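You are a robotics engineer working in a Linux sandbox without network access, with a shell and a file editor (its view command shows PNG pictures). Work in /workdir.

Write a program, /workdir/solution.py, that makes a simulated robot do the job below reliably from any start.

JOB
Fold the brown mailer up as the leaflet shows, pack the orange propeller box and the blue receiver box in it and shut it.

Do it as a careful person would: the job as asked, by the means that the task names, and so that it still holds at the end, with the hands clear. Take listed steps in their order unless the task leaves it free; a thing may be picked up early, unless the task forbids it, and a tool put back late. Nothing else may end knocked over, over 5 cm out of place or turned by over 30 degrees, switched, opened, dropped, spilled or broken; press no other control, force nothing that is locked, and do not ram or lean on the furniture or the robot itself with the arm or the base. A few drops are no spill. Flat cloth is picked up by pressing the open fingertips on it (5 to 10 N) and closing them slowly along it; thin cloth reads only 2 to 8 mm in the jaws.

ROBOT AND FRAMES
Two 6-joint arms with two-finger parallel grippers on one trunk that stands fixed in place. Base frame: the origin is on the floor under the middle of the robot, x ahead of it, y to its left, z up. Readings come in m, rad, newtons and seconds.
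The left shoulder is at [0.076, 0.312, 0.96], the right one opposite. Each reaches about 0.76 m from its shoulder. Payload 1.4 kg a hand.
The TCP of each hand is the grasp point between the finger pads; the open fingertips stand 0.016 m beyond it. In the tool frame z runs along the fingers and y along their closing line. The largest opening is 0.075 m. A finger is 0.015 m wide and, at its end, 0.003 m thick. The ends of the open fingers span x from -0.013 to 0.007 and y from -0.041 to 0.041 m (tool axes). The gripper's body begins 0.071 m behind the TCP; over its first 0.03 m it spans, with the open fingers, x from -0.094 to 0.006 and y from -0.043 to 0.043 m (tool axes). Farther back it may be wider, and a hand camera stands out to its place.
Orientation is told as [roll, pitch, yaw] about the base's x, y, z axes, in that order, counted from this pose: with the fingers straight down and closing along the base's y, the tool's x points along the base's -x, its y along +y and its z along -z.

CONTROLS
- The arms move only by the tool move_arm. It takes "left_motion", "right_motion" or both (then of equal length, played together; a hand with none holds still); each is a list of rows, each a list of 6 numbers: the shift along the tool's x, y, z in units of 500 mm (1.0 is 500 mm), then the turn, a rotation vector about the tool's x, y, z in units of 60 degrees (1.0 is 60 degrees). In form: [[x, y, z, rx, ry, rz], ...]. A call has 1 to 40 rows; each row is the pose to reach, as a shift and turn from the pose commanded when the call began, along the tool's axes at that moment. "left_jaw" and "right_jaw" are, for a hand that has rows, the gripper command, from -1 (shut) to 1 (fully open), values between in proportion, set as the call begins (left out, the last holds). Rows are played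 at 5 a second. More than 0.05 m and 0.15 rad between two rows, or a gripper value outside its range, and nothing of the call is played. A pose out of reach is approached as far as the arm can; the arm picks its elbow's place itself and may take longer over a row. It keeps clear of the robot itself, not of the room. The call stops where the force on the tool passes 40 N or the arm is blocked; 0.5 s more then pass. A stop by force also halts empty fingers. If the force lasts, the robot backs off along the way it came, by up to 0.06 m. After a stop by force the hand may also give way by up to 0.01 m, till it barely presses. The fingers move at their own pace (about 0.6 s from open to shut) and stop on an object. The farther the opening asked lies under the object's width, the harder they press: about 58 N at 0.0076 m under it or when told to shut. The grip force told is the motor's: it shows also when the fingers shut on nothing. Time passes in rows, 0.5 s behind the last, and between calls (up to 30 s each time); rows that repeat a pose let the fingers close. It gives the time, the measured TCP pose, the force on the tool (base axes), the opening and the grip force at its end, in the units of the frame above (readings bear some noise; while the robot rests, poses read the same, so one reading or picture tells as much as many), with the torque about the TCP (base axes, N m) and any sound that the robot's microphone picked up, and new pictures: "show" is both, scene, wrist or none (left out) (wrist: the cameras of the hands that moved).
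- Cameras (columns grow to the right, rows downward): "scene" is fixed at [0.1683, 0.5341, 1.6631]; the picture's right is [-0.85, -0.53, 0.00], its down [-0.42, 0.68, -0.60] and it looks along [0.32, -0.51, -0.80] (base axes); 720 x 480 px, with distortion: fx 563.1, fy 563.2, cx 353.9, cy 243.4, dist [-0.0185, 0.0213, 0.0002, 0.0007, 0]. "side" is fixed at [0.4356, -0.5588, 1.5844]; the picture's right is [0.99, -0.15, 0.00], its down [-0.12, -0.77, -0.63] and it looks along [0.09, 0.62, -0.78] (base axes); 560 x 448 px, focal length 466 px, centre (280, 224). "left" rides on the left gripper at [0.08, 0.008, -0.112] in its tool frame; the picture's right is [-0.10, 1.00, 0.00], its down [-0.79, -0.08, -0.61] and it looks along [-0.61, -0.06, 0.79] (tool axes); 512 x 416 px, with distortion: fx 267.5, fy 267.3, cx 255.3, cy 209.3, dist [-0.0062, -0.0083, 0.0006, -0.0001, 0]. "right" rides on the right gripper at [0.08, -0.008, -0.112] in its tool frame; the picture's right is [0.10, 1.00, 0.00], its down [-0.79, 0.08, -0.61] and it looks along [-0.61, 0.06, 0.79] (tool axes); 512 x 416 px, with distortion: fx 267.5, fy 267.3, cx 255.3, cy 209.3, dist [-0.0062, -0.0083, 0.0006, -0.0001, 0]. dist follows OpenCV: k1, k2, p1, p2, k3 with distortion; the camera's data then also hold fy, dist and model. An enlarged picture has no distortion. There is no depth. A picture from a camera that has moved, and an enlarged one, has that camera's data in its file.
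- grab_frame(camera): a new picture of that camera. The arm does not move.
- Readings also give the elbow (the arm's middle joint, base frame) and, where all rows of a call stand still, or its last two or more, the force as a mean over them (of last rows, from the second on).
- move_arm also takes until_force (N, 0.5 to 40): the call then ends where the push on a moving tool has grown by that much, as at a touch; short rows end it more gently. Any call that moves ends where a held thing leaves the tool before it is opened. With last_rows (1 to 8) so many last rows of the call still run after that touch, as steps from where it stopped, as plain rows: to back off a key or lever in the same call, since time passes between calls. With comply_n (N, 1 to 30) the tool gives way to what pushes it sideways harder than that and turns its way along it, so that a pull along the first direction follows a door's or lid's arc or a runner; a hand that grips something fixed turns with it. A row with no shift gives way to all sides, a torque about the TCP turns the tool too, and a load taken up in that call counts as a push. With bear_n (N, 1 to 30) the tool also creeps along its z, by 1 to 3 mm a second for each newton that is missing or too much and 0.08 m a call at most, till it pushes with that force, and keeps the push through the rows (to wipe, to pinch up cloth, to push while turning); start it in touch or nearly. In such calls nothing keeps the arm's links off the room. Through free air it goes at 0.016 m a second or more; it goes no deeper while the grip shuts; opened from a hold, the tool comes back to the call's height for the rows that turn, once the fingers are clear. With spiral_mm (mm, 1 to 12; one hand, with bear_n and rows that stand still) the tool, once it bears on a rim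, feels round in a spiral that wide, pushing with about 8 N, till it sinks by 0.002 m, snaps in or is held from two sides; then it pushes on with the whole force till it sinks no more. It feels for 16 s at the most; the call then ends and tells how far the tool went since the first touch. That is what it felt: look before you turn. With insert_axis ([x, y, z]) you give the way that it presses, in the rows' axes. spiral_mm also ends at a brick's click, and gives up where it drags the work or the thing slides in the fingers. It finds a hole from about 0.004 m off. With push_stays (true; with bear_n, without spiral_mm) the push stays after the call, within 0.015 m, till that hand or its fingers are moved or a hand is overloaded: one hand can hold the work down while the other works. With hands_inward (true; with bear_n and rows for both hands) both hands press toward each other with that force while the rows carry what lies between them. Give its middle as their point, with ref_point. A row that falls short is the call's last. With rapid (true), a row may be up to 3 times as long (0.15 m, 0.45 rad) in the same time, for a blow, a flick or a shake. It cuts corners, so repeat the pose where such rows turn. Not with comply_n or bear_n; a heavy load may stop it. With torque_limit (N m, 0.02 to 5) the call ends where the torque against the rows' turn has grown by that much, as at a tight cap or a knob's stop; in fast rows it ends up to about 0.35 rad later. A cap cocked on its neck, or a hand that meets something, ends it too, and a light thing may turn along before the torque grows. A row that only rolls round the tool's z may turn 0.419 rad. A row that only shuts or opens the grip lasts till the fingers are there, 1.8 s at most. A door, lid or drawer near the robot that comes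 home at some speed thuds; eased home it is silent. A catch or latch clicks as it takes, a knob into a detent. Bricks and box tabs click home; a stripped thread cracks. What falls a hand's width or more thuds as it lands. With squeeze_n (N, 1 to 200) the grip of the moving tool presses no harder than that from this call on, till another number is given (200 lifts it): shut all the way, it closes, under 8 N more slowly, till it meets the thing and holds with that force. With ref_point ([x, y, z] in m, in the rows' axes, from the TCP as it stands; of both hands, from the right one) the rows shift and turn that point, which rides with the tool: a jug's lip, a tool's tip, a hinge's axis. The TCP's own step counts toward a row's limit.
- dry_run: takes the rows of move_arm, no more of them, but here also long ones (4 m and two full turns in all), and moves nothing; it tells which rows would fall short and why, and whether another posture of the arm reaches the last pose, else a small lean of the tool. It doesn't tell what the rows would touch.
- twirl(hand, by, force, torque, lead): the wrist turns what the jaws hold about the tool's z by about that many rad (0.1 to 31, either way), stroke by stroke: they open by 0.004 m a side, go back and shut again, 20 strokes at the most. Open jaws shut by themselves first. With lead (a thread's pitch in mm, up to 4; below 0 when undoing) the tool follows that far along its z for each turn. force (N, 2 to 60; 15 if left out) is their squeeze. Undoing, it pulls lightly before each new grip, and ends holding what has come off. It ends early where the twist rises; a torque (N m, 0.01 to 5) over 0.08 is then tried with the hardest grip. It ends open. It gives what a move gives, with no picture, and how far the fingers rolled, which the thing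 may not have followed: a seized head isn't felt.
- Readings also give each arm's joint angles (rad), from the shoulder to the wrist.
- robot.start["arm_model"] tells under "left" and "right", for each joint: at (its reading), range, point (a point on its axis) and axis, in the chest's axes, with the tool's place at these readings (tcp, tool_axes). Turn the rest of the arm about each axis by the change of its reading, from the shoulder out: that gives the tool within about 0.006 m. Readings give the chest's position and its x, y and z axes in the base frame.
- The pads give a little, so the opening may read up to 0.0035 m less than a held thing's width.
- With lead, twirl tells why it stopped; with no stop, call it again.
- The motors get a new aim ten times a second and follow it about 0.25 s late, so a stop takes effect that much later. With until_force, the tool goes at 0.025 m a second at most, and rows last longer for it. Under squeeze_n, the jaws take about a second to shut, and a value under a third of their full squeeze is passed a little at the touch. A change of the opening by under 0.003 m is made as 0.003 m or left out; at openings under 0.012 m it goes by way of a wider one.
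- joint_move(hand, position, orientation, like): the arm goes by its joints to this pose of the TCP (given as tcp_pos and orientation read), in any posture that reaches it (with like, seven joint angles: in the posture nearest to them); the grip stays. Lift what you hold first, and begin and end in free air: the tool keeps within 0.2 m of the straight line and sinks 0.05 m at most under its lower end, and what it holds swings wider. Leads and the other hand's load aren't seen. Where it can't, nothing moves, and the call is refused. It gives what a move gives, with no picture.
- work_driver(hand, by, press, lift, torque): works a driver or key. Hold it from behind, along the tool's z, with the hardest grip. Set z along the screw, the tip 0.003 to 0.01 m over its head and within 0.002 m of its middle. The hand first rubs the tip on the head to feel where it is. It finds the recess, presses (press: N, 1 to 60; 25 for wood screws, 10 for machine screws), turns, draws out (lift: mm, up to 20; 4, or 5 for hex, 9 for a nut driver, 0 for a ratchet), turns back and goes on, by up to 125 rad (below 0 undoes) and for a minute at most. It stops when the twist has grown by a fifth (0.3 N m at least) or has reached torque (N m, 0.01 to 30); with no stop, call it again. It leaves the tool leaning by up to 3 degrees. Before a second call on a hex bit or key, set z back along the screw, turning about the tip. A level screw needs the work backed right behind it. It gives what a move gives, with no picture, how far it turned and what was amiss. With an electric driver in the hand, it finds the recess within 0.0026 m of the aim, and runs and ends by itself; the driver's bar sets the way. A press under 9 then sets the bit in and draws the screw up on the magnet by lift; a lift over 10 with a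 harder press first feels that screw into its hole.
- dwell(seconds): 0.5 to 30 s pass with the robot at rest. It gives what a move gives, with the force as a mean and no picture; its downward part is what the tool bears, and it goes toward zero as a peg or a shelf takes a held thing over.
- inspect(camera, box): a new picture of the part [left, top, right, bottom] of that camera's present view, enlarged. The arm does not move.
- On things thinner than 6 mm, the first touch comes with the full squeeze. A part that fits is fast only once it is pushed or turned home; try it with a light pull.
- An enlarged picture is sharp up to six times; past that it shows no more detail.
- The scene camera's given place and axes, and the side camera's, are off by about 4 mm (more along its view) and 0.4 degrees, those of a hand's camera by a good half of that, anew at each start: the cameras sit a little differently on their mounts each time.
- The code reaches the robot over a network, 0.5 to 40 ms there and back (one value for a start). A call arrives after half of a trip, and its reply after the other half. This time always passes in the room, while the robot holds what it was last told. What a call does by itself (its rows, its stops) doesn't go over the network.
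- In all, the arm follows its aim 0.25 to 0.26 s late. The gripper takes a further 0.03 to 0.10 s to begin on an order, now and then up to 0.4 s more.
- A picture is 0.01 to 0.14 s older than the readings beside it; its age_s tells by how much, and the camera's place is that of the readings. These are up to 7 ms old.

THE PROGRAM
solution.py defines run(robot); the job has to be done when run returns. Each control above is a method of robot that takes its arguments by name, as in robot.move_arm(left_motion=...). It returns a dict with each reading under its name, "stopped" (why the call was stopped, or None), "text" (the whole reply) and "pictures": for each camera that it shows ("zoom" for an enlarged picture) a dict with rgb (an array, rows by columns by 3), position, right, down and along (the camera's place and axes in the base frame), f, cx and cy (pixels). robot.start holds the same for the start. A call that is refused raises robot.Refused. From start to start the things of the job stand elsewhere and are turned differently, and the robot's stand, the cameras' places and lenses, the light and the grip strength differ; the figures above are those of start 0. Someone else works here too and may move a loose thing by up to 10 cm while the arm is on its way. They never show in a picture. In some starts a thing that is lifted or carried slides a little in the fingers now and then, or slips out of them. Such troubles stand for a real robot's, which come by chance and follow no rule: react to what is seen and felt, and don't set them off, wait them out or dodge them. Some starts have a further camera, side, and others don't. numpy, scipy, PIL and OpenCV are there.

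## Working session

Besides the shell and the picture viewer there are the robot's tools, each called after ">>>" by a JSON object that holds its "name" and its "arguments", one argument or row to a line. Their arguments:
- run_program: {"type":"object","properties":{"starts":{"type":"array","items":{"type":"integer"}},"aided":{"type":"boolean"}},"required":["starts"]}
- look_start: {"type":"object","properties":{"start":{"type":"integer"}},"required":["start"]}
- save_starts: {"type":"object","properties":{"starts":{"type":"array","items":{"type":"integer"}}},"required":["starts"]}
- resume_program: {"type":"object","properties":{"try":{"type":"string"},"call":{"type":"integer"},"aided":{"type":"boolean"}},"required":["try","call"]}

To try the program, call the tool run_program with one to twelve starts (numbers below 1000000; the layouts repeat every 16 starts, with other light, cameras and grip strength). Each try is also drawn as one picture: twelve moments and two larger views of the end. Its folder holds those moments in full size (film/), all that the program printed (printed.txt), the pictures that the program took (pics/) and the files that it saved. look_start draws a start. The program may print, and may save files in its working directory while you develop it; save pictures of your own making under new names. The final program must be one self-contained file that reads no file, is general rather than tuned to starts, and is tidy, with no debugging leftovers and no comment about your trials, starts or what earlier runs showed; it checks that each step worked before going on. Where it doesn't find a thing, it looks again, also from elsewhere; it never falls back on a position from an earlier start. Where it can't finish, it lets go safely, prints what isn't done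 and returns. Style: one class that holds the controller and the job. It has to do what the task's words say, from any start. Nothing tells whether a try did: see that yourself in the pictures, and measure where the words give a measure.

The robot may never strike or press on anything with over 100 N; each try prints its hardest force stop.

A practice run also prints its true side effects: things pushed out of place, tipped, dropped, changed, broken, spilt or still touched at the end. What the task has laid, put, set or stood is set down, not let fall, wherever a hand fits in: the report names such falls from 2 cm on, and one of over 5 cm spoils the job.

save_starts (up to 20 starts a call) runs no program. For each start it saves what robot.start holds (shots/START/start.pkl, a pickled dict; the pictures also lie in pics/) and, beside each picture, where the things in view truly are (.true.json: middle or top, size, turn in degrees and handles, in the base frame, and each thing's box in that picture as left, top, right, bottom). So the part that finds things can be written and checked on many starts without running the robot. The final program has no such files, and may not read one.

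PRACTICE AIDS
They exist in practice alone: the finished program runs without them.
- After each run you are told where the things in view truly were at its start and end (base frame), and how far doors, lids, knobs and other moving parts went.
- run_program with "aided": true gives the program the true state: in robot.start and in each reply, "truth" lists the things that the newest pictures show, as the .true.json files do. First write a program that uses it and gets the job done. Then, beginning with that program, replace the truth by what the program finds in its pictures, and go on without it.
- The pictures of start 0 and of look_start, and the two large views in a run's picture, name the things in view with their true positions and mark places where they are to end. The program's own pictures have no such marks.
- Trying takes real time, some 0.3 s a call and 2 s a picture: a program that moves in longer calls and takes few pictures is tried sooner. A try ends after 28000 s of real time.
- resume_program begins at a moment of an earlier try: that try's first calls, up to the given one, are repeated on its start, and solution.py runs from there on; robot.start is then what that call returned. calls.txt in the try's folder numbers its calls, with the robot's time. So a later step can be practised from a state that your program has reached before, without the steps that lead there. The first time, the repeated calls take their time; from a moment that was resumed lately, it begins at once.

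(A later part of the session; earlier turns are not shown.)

View /workdir/v/all0.png

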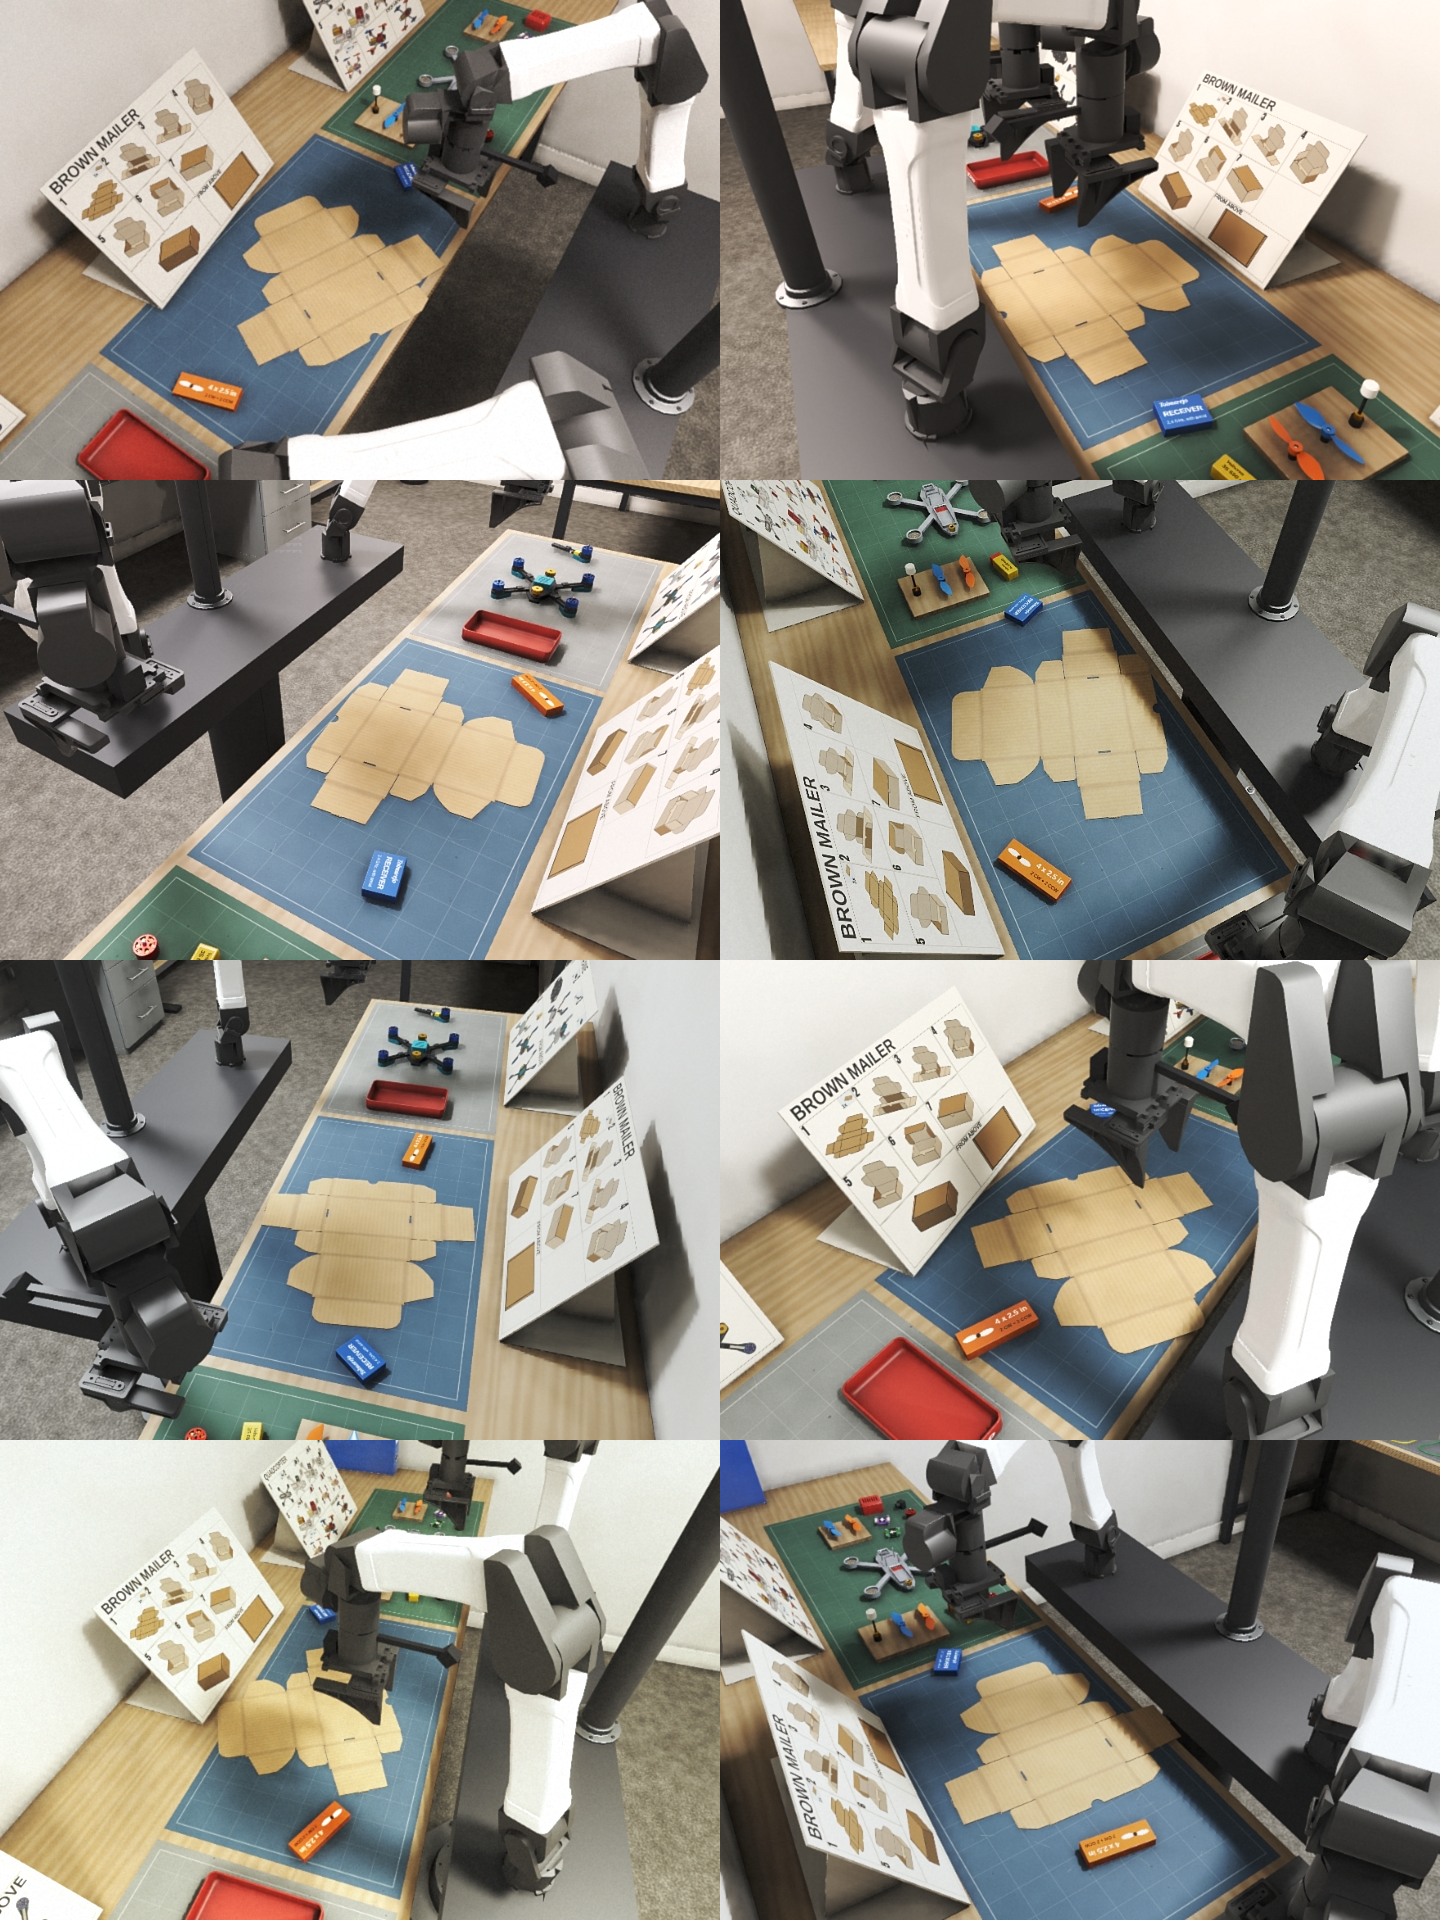

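View /workdir/v/all1.png

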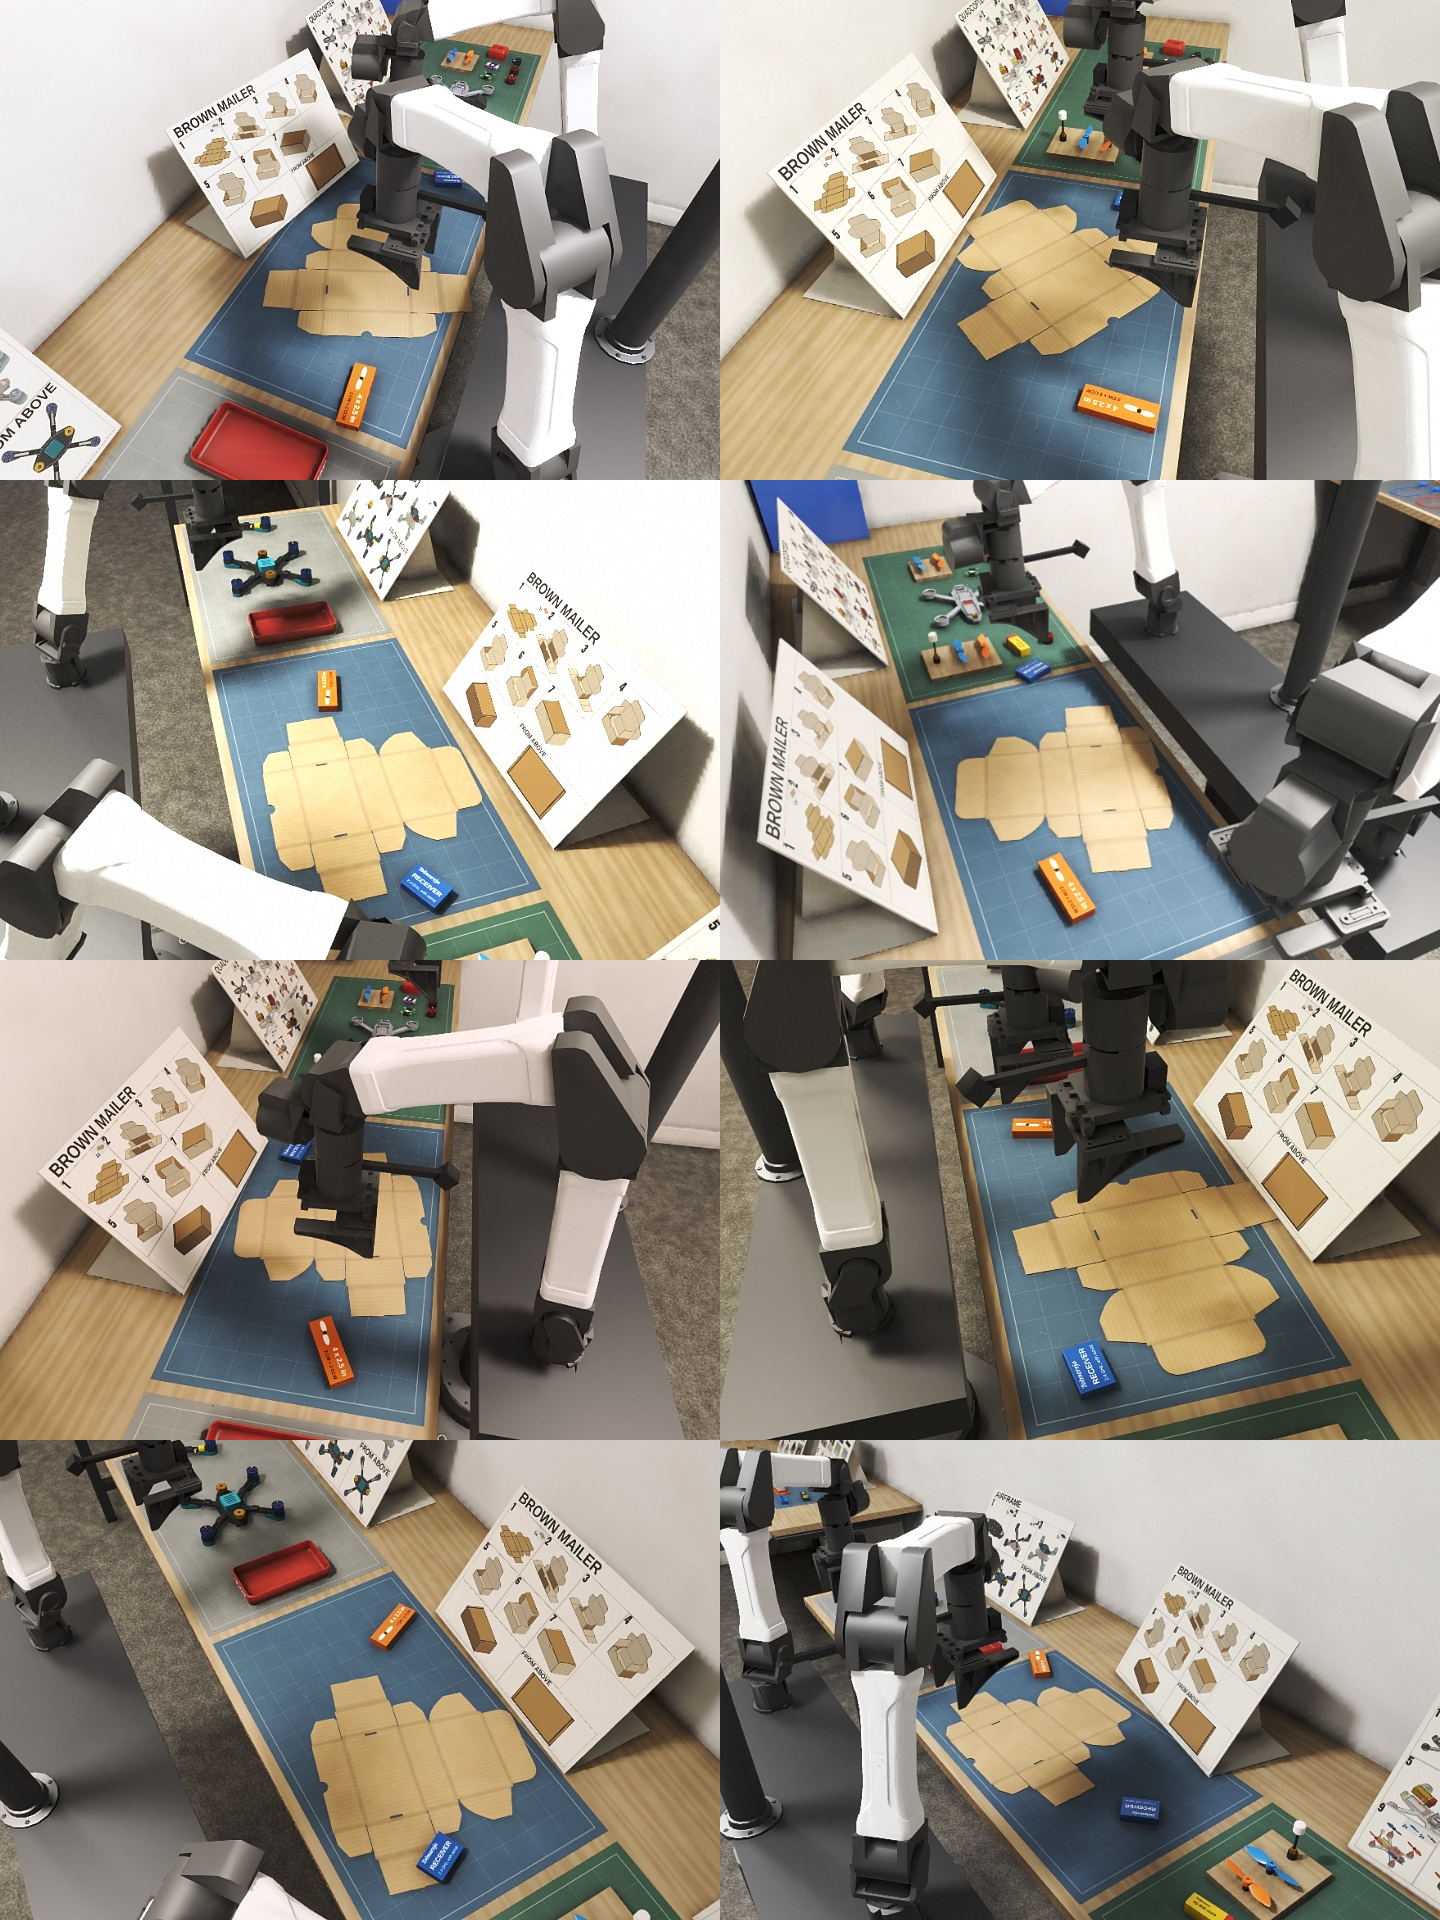

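```bash
cd /workdir; cat > solution.py <<'E'
def run(robot):
    for b in ([40,40,280,310],[70,140,180,230],[130,70,230,160],[100,190,220,280],[130,130,250,230],[220,180,460,380]):
        r=robot.inspect(camera='scene',box=b)
        print(r['text'])
        print({k:(v if k!='rgb' else v.shape) for k,v in r['pictures']['zoom'].items()})
E
```

```text
(no output)
```

>>> {"name": "run_program", "arguments": {
  "starts": [0],
  "aided": true
}}

```text
start 0: the program ran to its end; ended at 0 s after 6 calls; force stops 0; side effects: none; picture: runs/002_start0/film.png
truly, at the start (base frame, m): brown mailer middle [0.483, 0.06, 0.741], turned -116.0 degrees; orange propeller box middle [0.571, 0.349, 0.748], turned -163.0 degrees; brown mailer inside top [0.487, 0.058, 0.742], turned -116.0 degrees; blue receiver box middle [0.527, -0.27, 0.748], turned 140.0 degrees; brown mailer right inner wall middle [0.406, -0.098, 0.741], turned to -0.0 degrees (shut 90.0, open 0.0); brown mailer right wall top middle [0.419, -0.071, 0.741], turned to -0.0 degrees (shut 90.0, open 0.0); brown mailer right front ear middle [0.367, -0.001, 0.741], turned to -0.0 degrees (shut 90.0, open 0.0); brown mailer right outer wall middle [0.433, -0.043, 0.741], turned to -0.0 degrees (shut 90.0, open 0.0); brown mailer right back ear middle [0.507, -0.069, 0.741], turned to 0.0 degrees (shut 90.0, open 0.0); brown mailer front wall middle [0.412, 0.095, 0.741], turned to 0.0 degrees (shut 90.0, open 0.0); brown mailer right lid wing middle [0.583, -0.098, 0.741], turned to 0.0 degrees (shut 90.0, open 0.0); brown mailer back wall middle [0.555, 0.025, 0.741], turned to -0.0 degrees (shut 90.0, open 0.0); brown mailer left front ear middle [0.46, 0.189, 0.741], turned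 to -0.0 degrees (shut 90.0, open 0.0); brown mailer lid middle [0.625, -0.009, 0.741], turned to -0.0 degrees (shut 90.0, open 0.0); arm middle [0.505, 0.706, 0.763], turned -140.0 degrees; brown mailer left outer wall middle [0.533, 0.163, 0.741], turned to -0.0 degrees (shut 90.0, open 0.0)
truly, at the end (base frame, m): brown mailer middle [0.483, 0.06, 0.741], turned -116.0 degrees; orange propeller box middle [0.571, 0.349, 0.748], turned -163.0 degrees; brown mailer inside top [0.487, 0.058, 0.742], turned -116.0 degrees; blue receiver box middle [0.527, -0.27, 0.748], turned 140.0 degrees; brown mailer right inner wall middle [0.406, -0.098, 0.741], turned to -0.0 degrees (shut 90.0, open 0.0); brown mailer right wall top middle [0.419, -0.071, 0.741], turned to -0.0 degrees (shut 90.0, open 0.0); brown mailer right front ear middle [0.367, -0.001, 0.741], turned to -0.0 degrees (shut 90.0, open 0.0); brown mailer right outer wall middle [0.433, -0.043, 0.741], turned to -0.0 degrees (shut 90.0, open 0.0); brown mailer right back ear middle [0.507, -0.069, 0.741], turned to 0.0 degrees (shut 90.0, open 0.0); brown mailer front wall middle [0.412, 0.095, 0.741], turned to 0.0 degrees (shut 90.0, open 0.0); brown mailer right lid wing middle [0.583, -0.098, 0.741], turned to 0.0 degrees (shut 90.0, open 0.0); brown mailer back wall middle [0.555, 0.025, 0.741], turned to -0.0 degrees (shut 90.0, open 0.0); brown mailer left front ear middle [0.46, 0.189, 0.741], turned to -0.0 degrees (shut 90.0, open 0.0); brown mailer lid middle [0.625, -0.009, 0.741], turned to -0.0 degrees (shut 90.0, open 0.0); arm middle [0.505, 0.706, 0.763], turned -140.0 degrees; brown mailer left outer wall middle [0.533, 0.163, 0.741], turned to -0.0 degrees (shut 90.0, open 0.0)
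truly, parts that move: brown mailer right inner wall turns from 90 (shut) to 0 (open) degrees: -0 at the start, -0 to -0 on the way, -0 at the end; brown mailer right wall top turns from 90 (shut) to 0 (open) degrees: -0 at the start, -0 to -0 on the way, -0 at the end; brown mailer right front ear turns from 90 (shut) to 0 (open) degrees: -0 at the start, -0 to -0 on the way, -0 at the end; brown mailer right outer wall turns from 90 (shut) to 0 (open) degrees: -0 at the start, -0 to -0 on the way, -0 at the end; brown mailer right back ear turns from 90 (shut) to 0 (open) degrees: 0 at the start, 0 to 0 on the way, 0 at the end; brown mailer front wall turns from 90 (shut) to 0 (open) degrees: 0 at the start, 0 to 0 on the way, 0 at the end; brown mailer right lid wing turns from 90 (shut) to 0 (open) degrees: 0 at the start, 0 to 0 on the way, 0 at the end; brown mailer back wall turns from 90 (shut) to 0 (open) degrees: -0 at the start, -0 to -0 on the way, -0 at the end
1.78 times; it has an f, cx and cy of its own
{'position': array([0.1683, 0.5341, 1.6631]), 'right': array([-0.8479, -0.5301,  0.    ]), 'down': array([-0.4231,  0.6768, -0.6024]), 'along': array([ 0.3193, -0.5108, -0.7982]), 'f': 1000.9, 'cx': 653.7, 'cy': 363.3, 'age_s': 0.051, 'rgb': (482, 720, 3)}
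5.33 times; it has an f, cx and cy of its own
{'position': array([0.1683, 0.5341, 1.6631]), 'right': array([-0.8479, -0.5301,  0.    ]), 'down': array([-0.4231,  0.6768, -0.6024]), 'along': array([ 0.3193, -0.5108, -0.7982]), 'f': 3003.7, 'cx': 1585.6, 'cy': 553.9, 'age_s': 0.081, 'rgb': (482, 720, 3)}
5.32 times; it has an f, cx and cy of its own
{'position': array([0.1683, 0.5341, 1.6631]), 'right': array([-0.8479, -0.5301,  0.    ]), 'down': array([-0.4231,  0.6768, -0.6024]), 'along': array([ 0.3193, -0.5108, -0.7982]), 'f': 2995.6, 'cx': 1288.3, 'cy': 926.2, 'age_s': 0.055, 'rgb': (482, 720, 3)}
5.34 times; it has an f, cx and cy of its own
{'position': array([0.1683, 0.5341, 1.6631]), 'right': array([-0.8479, -0.5301,  0.    ]), 'down': array([-0.4231,  0.6768, -0.6024]), 'along': array([ 0.3193, -0.5108, -0.7982]), 'f': 3006.4, 'cx': 1398.3, 'cy': 286.1, 'age_s': 0.095, 'rgb': (482, 720, 3)}
4.80 times; it has an f, cx and cy of its own
{'position': array([0.1683, 0.5341, 1.6631]), 'right': array([-0.8479, -0.5301,  0.    ]), 'down': array([-0.4231,  0.6768, -0.6024]), 'along': array([ 0.3193, -0.5108, -0.7982]), 'f': 2704.0, 'cx': 1149.3, 'cy': 546.3, 'age_s': 0.058, 'rgb': (482, 720, 3)}
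2.41 times; it has an f, cx and cy of its own
{'position': array([0.1683, 0.5341, 1.6631]), 'right': array([-0.8479, -0.5301,  0.    ]), 'down': array([-0.4231,  0.6768, -0.6024]), 'along': array([ 0.3193, -0.5108, -0.7982]), 'f': 1355.4, 'cx': 393.7, 'cy': 152.7, 'age_s': 0.098, 'rgb': (482, 720, 3)}
```

```bash
cd /workdir; ls -R runs; cat runs/002_start0/calls.txt; python3 -c "
from PIL import Image
import glob
fs=sorted(glob.glob('runs/002_start0/pics/*zoom.png'))
W=Image.new('RGB',(1440,482*3))
for j,f in enumerate(fs): W.paste(Image.open(f),(j%2*720,j//2*482))
W.save('v/a.png')"
```

```text
runs:
002_start0

runs/002_start0:
calls.txt
film
film.png
pics
printed.txt
solution.py

runs/002_start0/film:
00_0s.png
01_0s.png
02_0s.png
03_0s.png
04_0s.png
05_0s.png
06_0s.png
07_0s.png
08_0s.png
09_0s.png
10_0s.png
11_0s.png

runs/002_start0/pics:
000_left.json
000_left.png
000_right.json
000_right.png
000_scene.json
000_scene.png
000_side.json
000_side.png
001_zoom.json
001_zoom.png
002_zoom.json
002_zoom.png
003_zoom.json
003_zoom.png
004_zoom.json
004_zoom.png
005_zoom.json
005_zoom.png
006_zoom.json
006_zoom.png
1 0.0 s inspect
2 0.1 s inspect
3 0.1 s inspect
4 0.1 s inspect
5 0.2 s inspect
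6 0.2 s inspect
```

View /workdir/v/a.png

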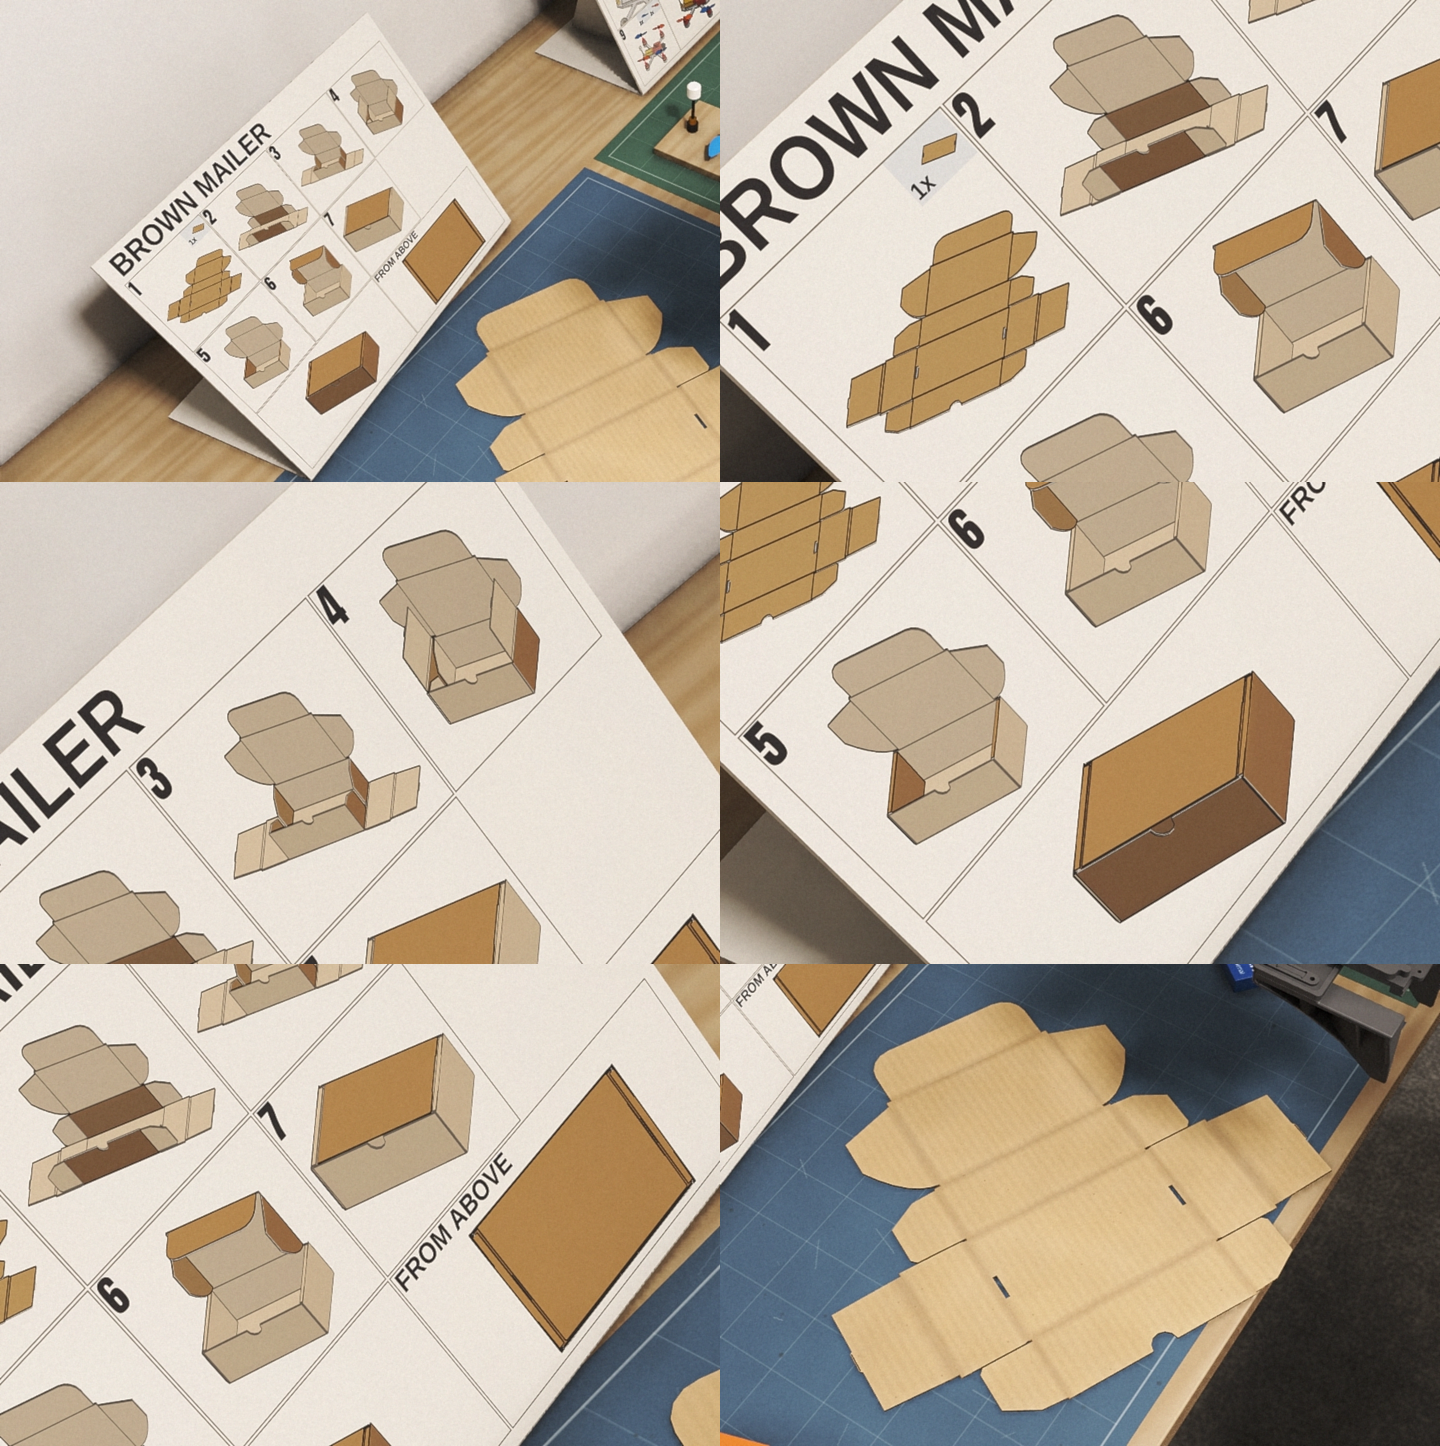

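```bash
cd /workdir; python3 -c "
import json,pickle,numpy as np,collections
acc=collections.defaultdict(list)
for i in range(16):
    th={}
    for c in ['scene','side','left','right']:
        for t in json.load(open(f'shots/{i}/pics/000_{c}.true.json'))['things']: th[t['name']]=t
    m=th['brown mailer']; a=np.radians(m['yaw']); R=np.array([[np.cos(a),-np.sin(a),0],[np.sin(a),np.cos(a),0],[0,0,1]]); o=np.array(m['centre'])
    for n,t in th.items():
        if n.startswith('brown mailer') and 'pivot' in t:
            acc[n].append(np.r_[(t['centre']-o)@R,(t['pivot']-o)@R,np.array(t['axis'])@R/1000,(t['handles'][0]-o)@R if 'handles' in t else [0,0,0], np.array(t['shut_open'])/1000])
np.set_printoptions(precision=1,suppress=True,linewidth=200)
for n,v in sorted(acc.items()): print(n[13:].ljust(20),len(v),np.mean(v,0)*1000)
"

```

```text
back wall            12 [-0.3 79.6  0.  -0.1 51.   0.   1.   0.   0.   0.   0.   0.  90.   0. ]
front wall           8 [  0.1 -79.2   0.    0.1 -51.1   0.   -1.   -0.    0.    0.    0.    0.   90.    0. ]
left back ear        4 [-105.4   77.6    0.   -83.5   79.8    0.    -0.     1.     0.  -122.4   73.9    0.    90.     0. ]
left front ear       8 [-105.5  -77.8    0.   -83.4  -80.2    0.    -0.     1.     0.  -122.4  -74.2    0.    90.     0. ]
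left inner wall      4 [-175.    -0.7    0.  -147.3   -0.4    0.    -0.     1.     0.  -195.8   -0.4    0.    90.     0. ]
left lid wing        6 [ -98.4  158.9    0.   -77.5  157.     0.    -0.     1.     0.  -118.6  169.3    0.    90.     0. ]
left outer wall      5 [-114.3   -0.6    0.   -86.    -0.2    0.    -0.     1.     0.     0.     0.     0.    90.     0. ]
left wall top        3 [-145.3   -0.6    0.  -142.8   -0.5    0.    -0.     1.     0.     0.     0.     0.    90.     0. ]
lid                  7 [ -0.5 157.6   0.   -0.3 108.1   0.    1.    0.    0.    0.    0.    0.   90.    0. ]
right back ear       9 [105.4  78.    0.   83.3  80.3   0.    0.   -1.    0.  122.2  74.4   0.   90.    0. ]
right front ear      8 [105.7 -77.5   0.   83.4 -79.7   0.    0.   -1.    0.  122.3 -73.5   0.   90.    0. ]
right inner wall     9 [175.2   0.7   0.  147.6   0.6   0.    0.   -1.    0.  195.8   0.7   0.   90.    0. ]
right lid wing       8 [ 98.2 159.3   0.   77.3 157.1   0.    0.   -1.    0.  118.1 169.4   0.   90.    0. ]
right outer wall     8 [114.6   0.3   0.   85.9   0.3   0.    0.   -1.    0.    0.    0.    0.   90.    0. ]
right wall top       8 [145.2   0.4   0.  142.7   0.2   0.    0.   -1.    0.    0.    0.    0.   90.    0. ]
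tuck flap            4 [  0.1 233.2   0.   -0.  207.7   0.    1.    0.    0.    0.3 250.8   0.   90.    0. ]
```

View /workdir/runs/002_start0/film.png

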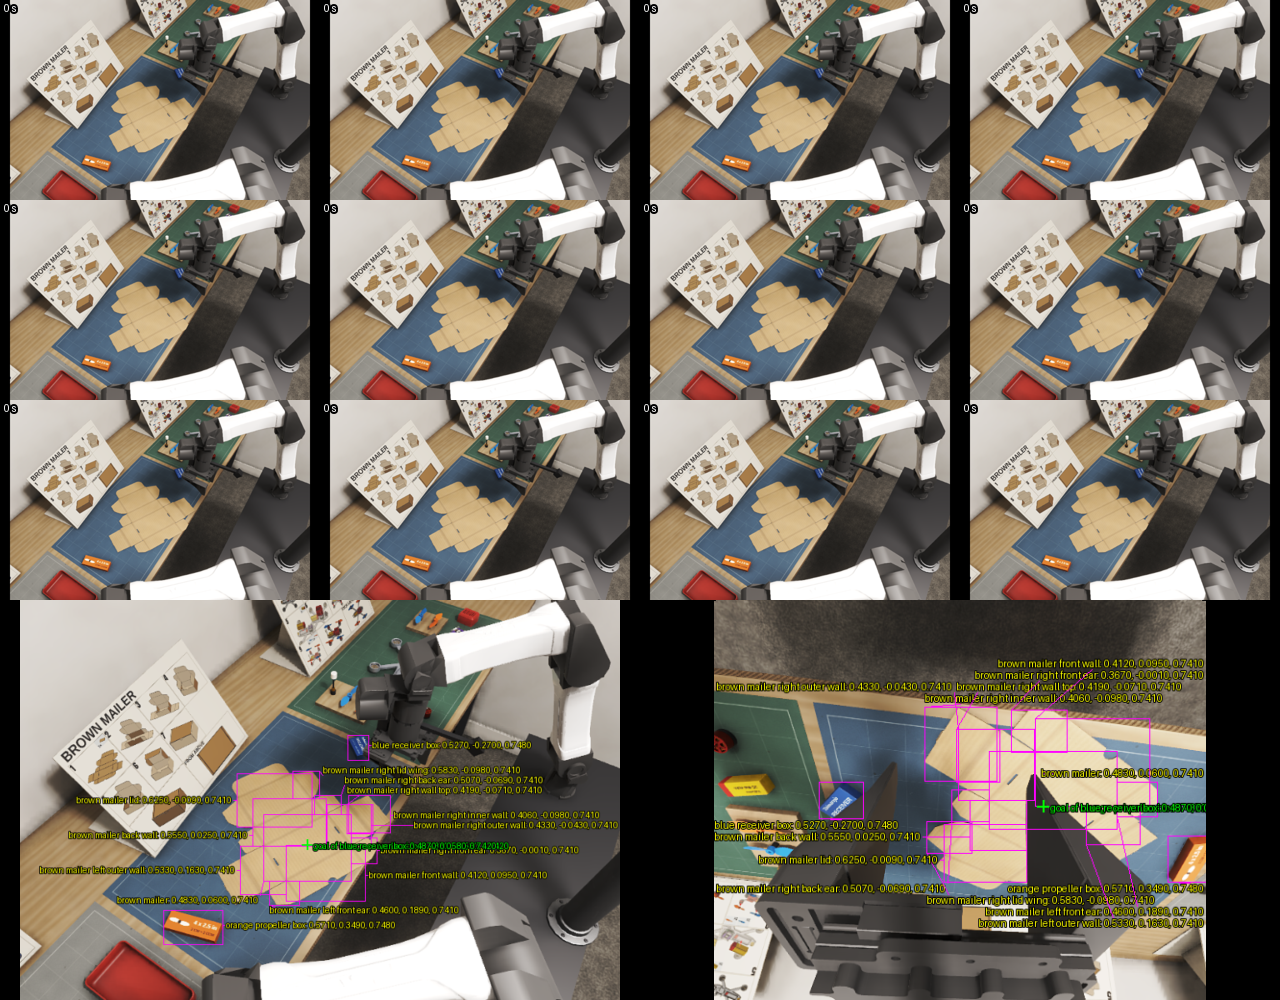

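```bash
cd /workdir; cat > util.py <<'E'
import json,pickle,numpy as np,cv2,glob,os
from PIL import Image
def loadpic(path):
    d=json.load(open(path[:-4]+'.json'))
    d={k:(np.array(v) if isinstance(v,list) else v) for k,v in d.items()}
    d['rgb']=np.array(Image.open(path).convert('RGB'))
    return d
def project(p,P):
    d=np.asarray(P,float)-p['position']
    z=d@p['along']; x=d@p['right']/z; y=d@p['down']/z
    if 'dist' in p:
        k1,k2,p1,p2,k3=p['dist']; r2=x*x+y*y; s=1+k1*r2+k2*r2*r2+k3*r2**3
        x,y=x*s+2*p1*x*y+p2*(r2+2*x*x), y*s+p1*(r2+2*y*y)+2*p2*x*y
    return np.stack([p['f']*x+p['cx'],p.get('fy',p['f'])*y+p['cy']],-1)
def ortho(p,o,yaw,xr,yr,res,z=0.742):
    xs=np.arange(xr[0],xr[1],res); ys=np.arange(yr[1],yr[0],-res)
    X,Y=np.meshgrid(xs,ys); c,s=np.cos(yaw),np.sin(yaw)
    P=np.stack([o[0]+c*X-s*Y,o[1]+s*X+c*Y,np.full_like(X,z)],-1)
    uv=project(p,P).astype(np.float32)
    return cv2.remap(p['rgb'],uv[...,0],uv[...,1],cv2.INTER_CUBIC)
def truth(i):
    th={}
    for f in glob.glob(f'shots/{i}/pics/*.true.json'):
        for t in json.load(open(f))['things']: th[t['name']]=t
    return th
def sheet(ims,cols,path,scale=1):
    ims=[Image.open(i).convert('RGB') if isinstance(i,str) else Image.fromarray(i) for i in ims]
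    if scale!=1: ims=[i.resize((int(i.width*scale),int(i.height*scale)),Image.LANCZOS) for i in ims]
    w=max(i.width for i in ims); h=max(i.height for i in ims)
    W=Image.new('RGB',(w*cols,h*((len(ims)+cols-1)//cols)))
    for j,i in enumerate(ims): W.paste(i,(j%cols*w,j//cols*h))
    W.save(path)
E
python3 -c "
from util import *
p=loadpic('runs/002_start0/pics/006_zoom.png')
im=ortho(p,[0.483,0.06],np.radians(-116),(-.23,.23),(-.13,.28),0.0003333)
for x in range(-220,221,20):
    u=int((x+230)*3); cv2.line(im,(u,0),(u,1230),(255,255,255) if x%100 else (255,0,0),1) if x%100==0 else None; cv2.putText(im,str(x),(u-10,12),0,0.4,(255,255,0))
    for y in range(-120,281,20): cv2.circle(im,(u,int((280-y)*3)),1,(255,0,0),-1)
for y in range(-120,281,20):
    v=int((280-y)*3); cv2.putText(im,str(y),(0,v+4),0,0.4,(255,255,0))
Image.fromarray(im).save('v/a.png')"
```

```text
(no output)
```

View /workdir/v/a.png

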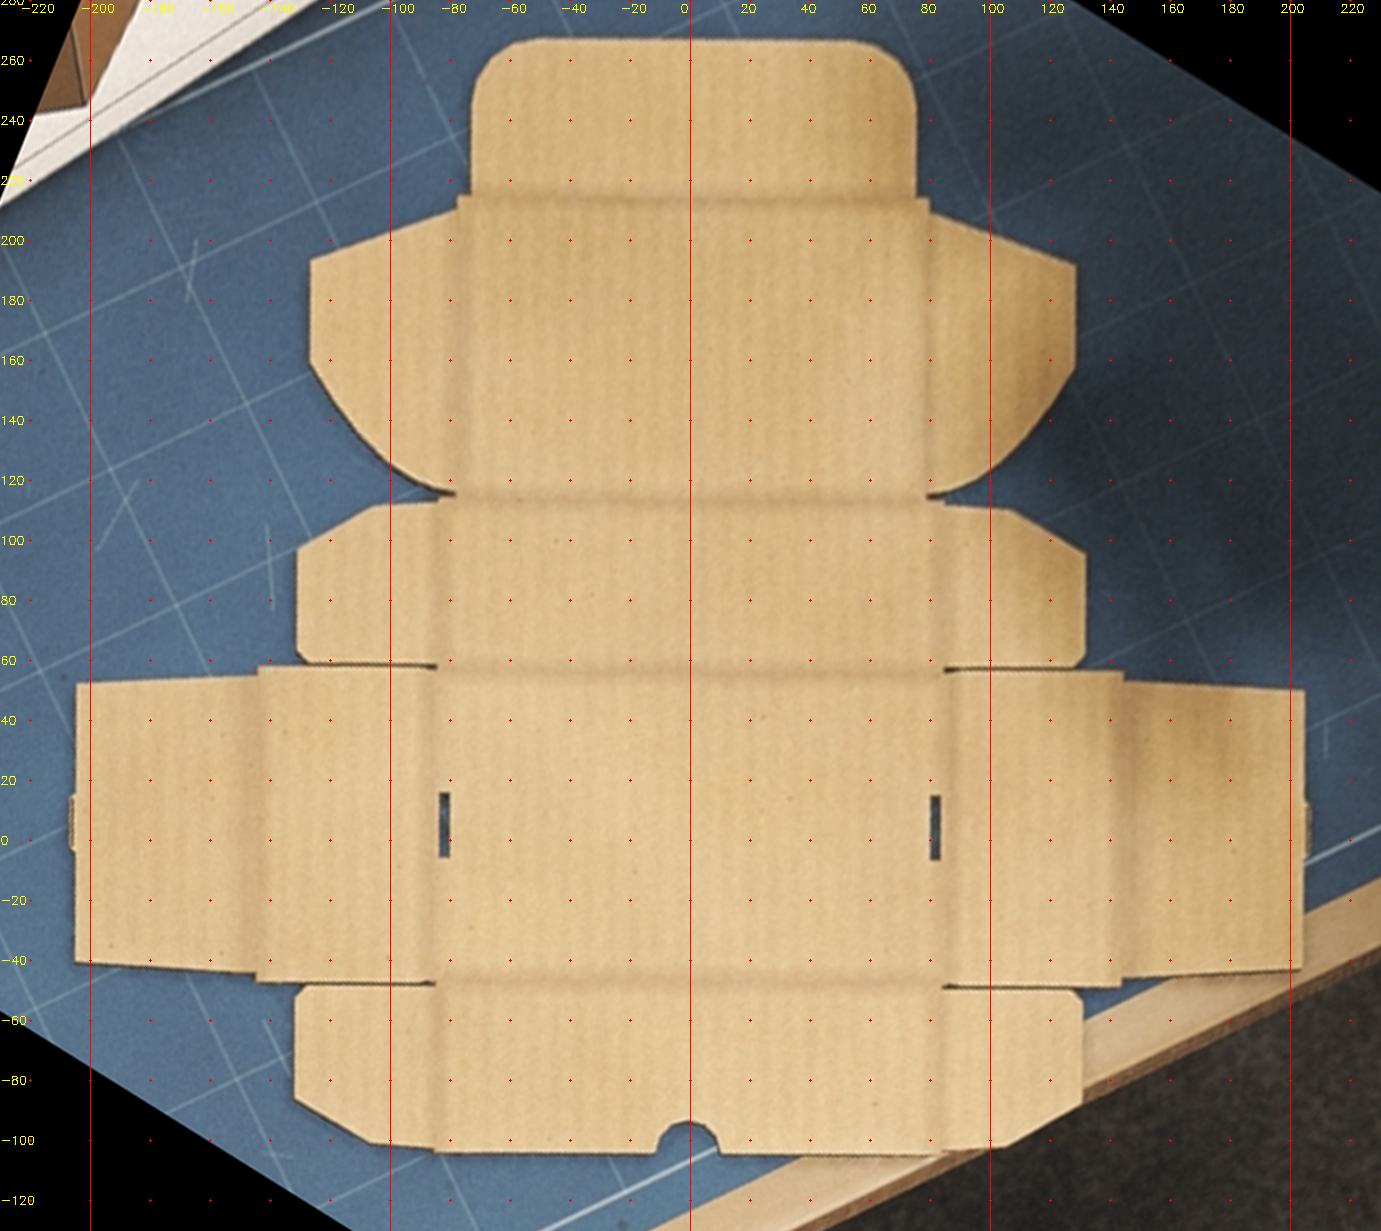

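```bash
cd /workdir; pip list 2>/dev/null; which gcc g++ cc; cat > lib0.py <<'E'
import numpy as np, cv2, time, pickle
from scipy.spatial.transform import Rotation as Rot
np.set_printoptions(precision=4,suppress=True,linewidth=200)
R0=np.diag([-1.,1.,-1.])
def rpy(r,p,y): return Rot.from_euler('xyz',[r,p,y],degrees=True).as_matrix()@R0
def read_pose(rep,h): return np.array(rep[h+'_tcp_pos']),Rot.from_euler('xyz',rep[h+'_orientation']).as_matrix()@R0
class B:
    def __init__(s,robot):
        s.r=robot; s.last=robot.start
        s.cmd={h:read_pose(robot.start,h) for h in('left','right')}
    def rows(s,h,poses):
        p0,Ra=s.cmd[h]
        return [list(np.r_[Ra.T@(p-p0)/0.5,Rot.from_matrix(Ra.T@R).as_rotvec()/np.radians(60)]) for p,R in poses]
    def interp(s,a,b,n):
        rv=Rot.from_matrix(a[1].T@b[1]).as_rotvec()
        return [(a[0]+(b[0]-a[0])*k/n,a[1]@Rot.from_rotvec(rv*k/n).as_matrix()) for k in range(1,n+1)]
    def nsteps(s,a,b,step):
        return max(1,int(np.ceil(max(np.linalg.norm(b[0]-a[0])/step,Rot.from_matrix(a[1].T@b[1]).magnitude()/(step*3)))))
    def play(s,paths,jaws={},**kw):
        n=max(len(p) for p in paths.values())
        paths={h:p+[p[-1]]*(n-len(p)) for h,p in paths.items()}
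        for i in range(0,n,40):
            a={}
            for h,p in paths.items():
                a[h+'_motion']=s.rows(h,p[i:i+40])
                if h in jaws: a[h+'_jaw']=jaws[h]
            k=dict(kw)
            if i+40<n: k.pop('show',None)
            s.last=s.r.move_arm(**a,**k)
            for h,p in paths.items(): s.cmd[h]=p[i:i+40][-1]
            if s.last['stopped']:
                print('STOP',s.last['stopped']); break
        return s.last
    def go(s,step=0.03,jaws={},show=None,hold=0,kw={},**t):
        t={h:(np.array(v[0],float),v[1]) for h,v in t.items()}
        n=max(s.nsteps(s.cmd[h],t[h],step) for h in t)
        k=dict(kw)
        if show: k['show']=show
        return s.play({h:s.interp(s.cmd[h],t[h],n)+[t[h]]*hold for h in t},jaws,**k)
    def rep(s,h,tag=''):
        p,R=read_pose(s.last,h); c=s.cmd[h]
        print(tag,h,'t',s.last['time_s'],'pos',p,'err mm',np.round((p-c[0])*1000,1),'rot',np.round(Rot.from_matrix(R@c[1].T).as_rotvec(degrees=True),1),'F',s.last[h+'_force'],'w',s.last[h+'_grip_width'])
def project(p,P):
    d=np.asarray(P,float)-p['position']
    z=d@p['along']; x=d@p['right']/z; y=d@p['down']/z
    if 'dist' in p:
        k1,k2,p1,p2,k3=p['dist']; r2=x*x+y*y; s=1+k1*r2+k2*r2*r2+k3*r2**3
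        x,y=x*s+2*p1*x*y+p2*(r2+2*x*x), y*s+p1*(r2+2*y*y)+2*p2*x*y
    return np.stack([p['f']*x+p['cx'],p.get('fy',p['f'])*y+p['cy']],-1)
def zoom(b,cam,P,half):
    p=b.r.start['pictures'][cam]
    uv=project(p,P); r=p['f']*half/np.linalg.norm(np.array(P)-p['position'])
    H,W=p['rgb'].shape[:2]
    return b.r.inspect(camera=cam,box=[int(max(0,uv[0]-r)),int(max(0,uv[1]-r)),int(min(W,uv[0]+r)),int(min(H,uv[1]+r))])
E
cat > e1.py <<'E'
def run(robot):
    b=B(robot)
    for c in ('scene','side'): print(c,robot.start['pictures'][c]['position'],robot.start['pictures'][c]['along'])
    t0=time.time()
    P=np.array([0.42,0.05,0.86])
    log=[]
    for (r,p,y),j in (((0,0,0),1),((0,0,0),-1),((0,0,-90),1),((0,0,-90),-1),((-50,0,0),1),((0,-50,-90),0)):
        r_=b.go(left=(P,rpy(r,p,y)),jaws={'left':j},hold=4,show='wrist'); b.rep('left')
        q,R=read_pose(b.last,'left')
        for c in ('scene','side'): zoom(b,c,q+R@[-0.02,0,-0.06],0.13)
        log.append({k:v for k,v in r_.items() if k!='pictures'})
    print(r_['text']); print(r_.keys())
    print(robot.dry_run(left_motion=[[0,0,0,0,0,0],[1,0,0,0,0,0],[-1,0,0,0,0,0]])['text'])
    pickle.dump(log,open('log.pkl','wb'))
    print('wall',time.time()-t0)
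E
cat lib0.py e1.py > solution.py
```

```text
which: no gcc in (/usr/local/sbin:/usr/local/bin:/usr/sbin:/usr/bin:/sbin:/bin)
which: no g++ in (/usr/local/sbin:/usr/local/bin:/usr/sbin:/usr/bin:/sbin:/bin)
which: no cc in (/usr/local/sbin:/usr/local/bin:/usr/sbin:/usr/bin:/sbin:/bin)
```

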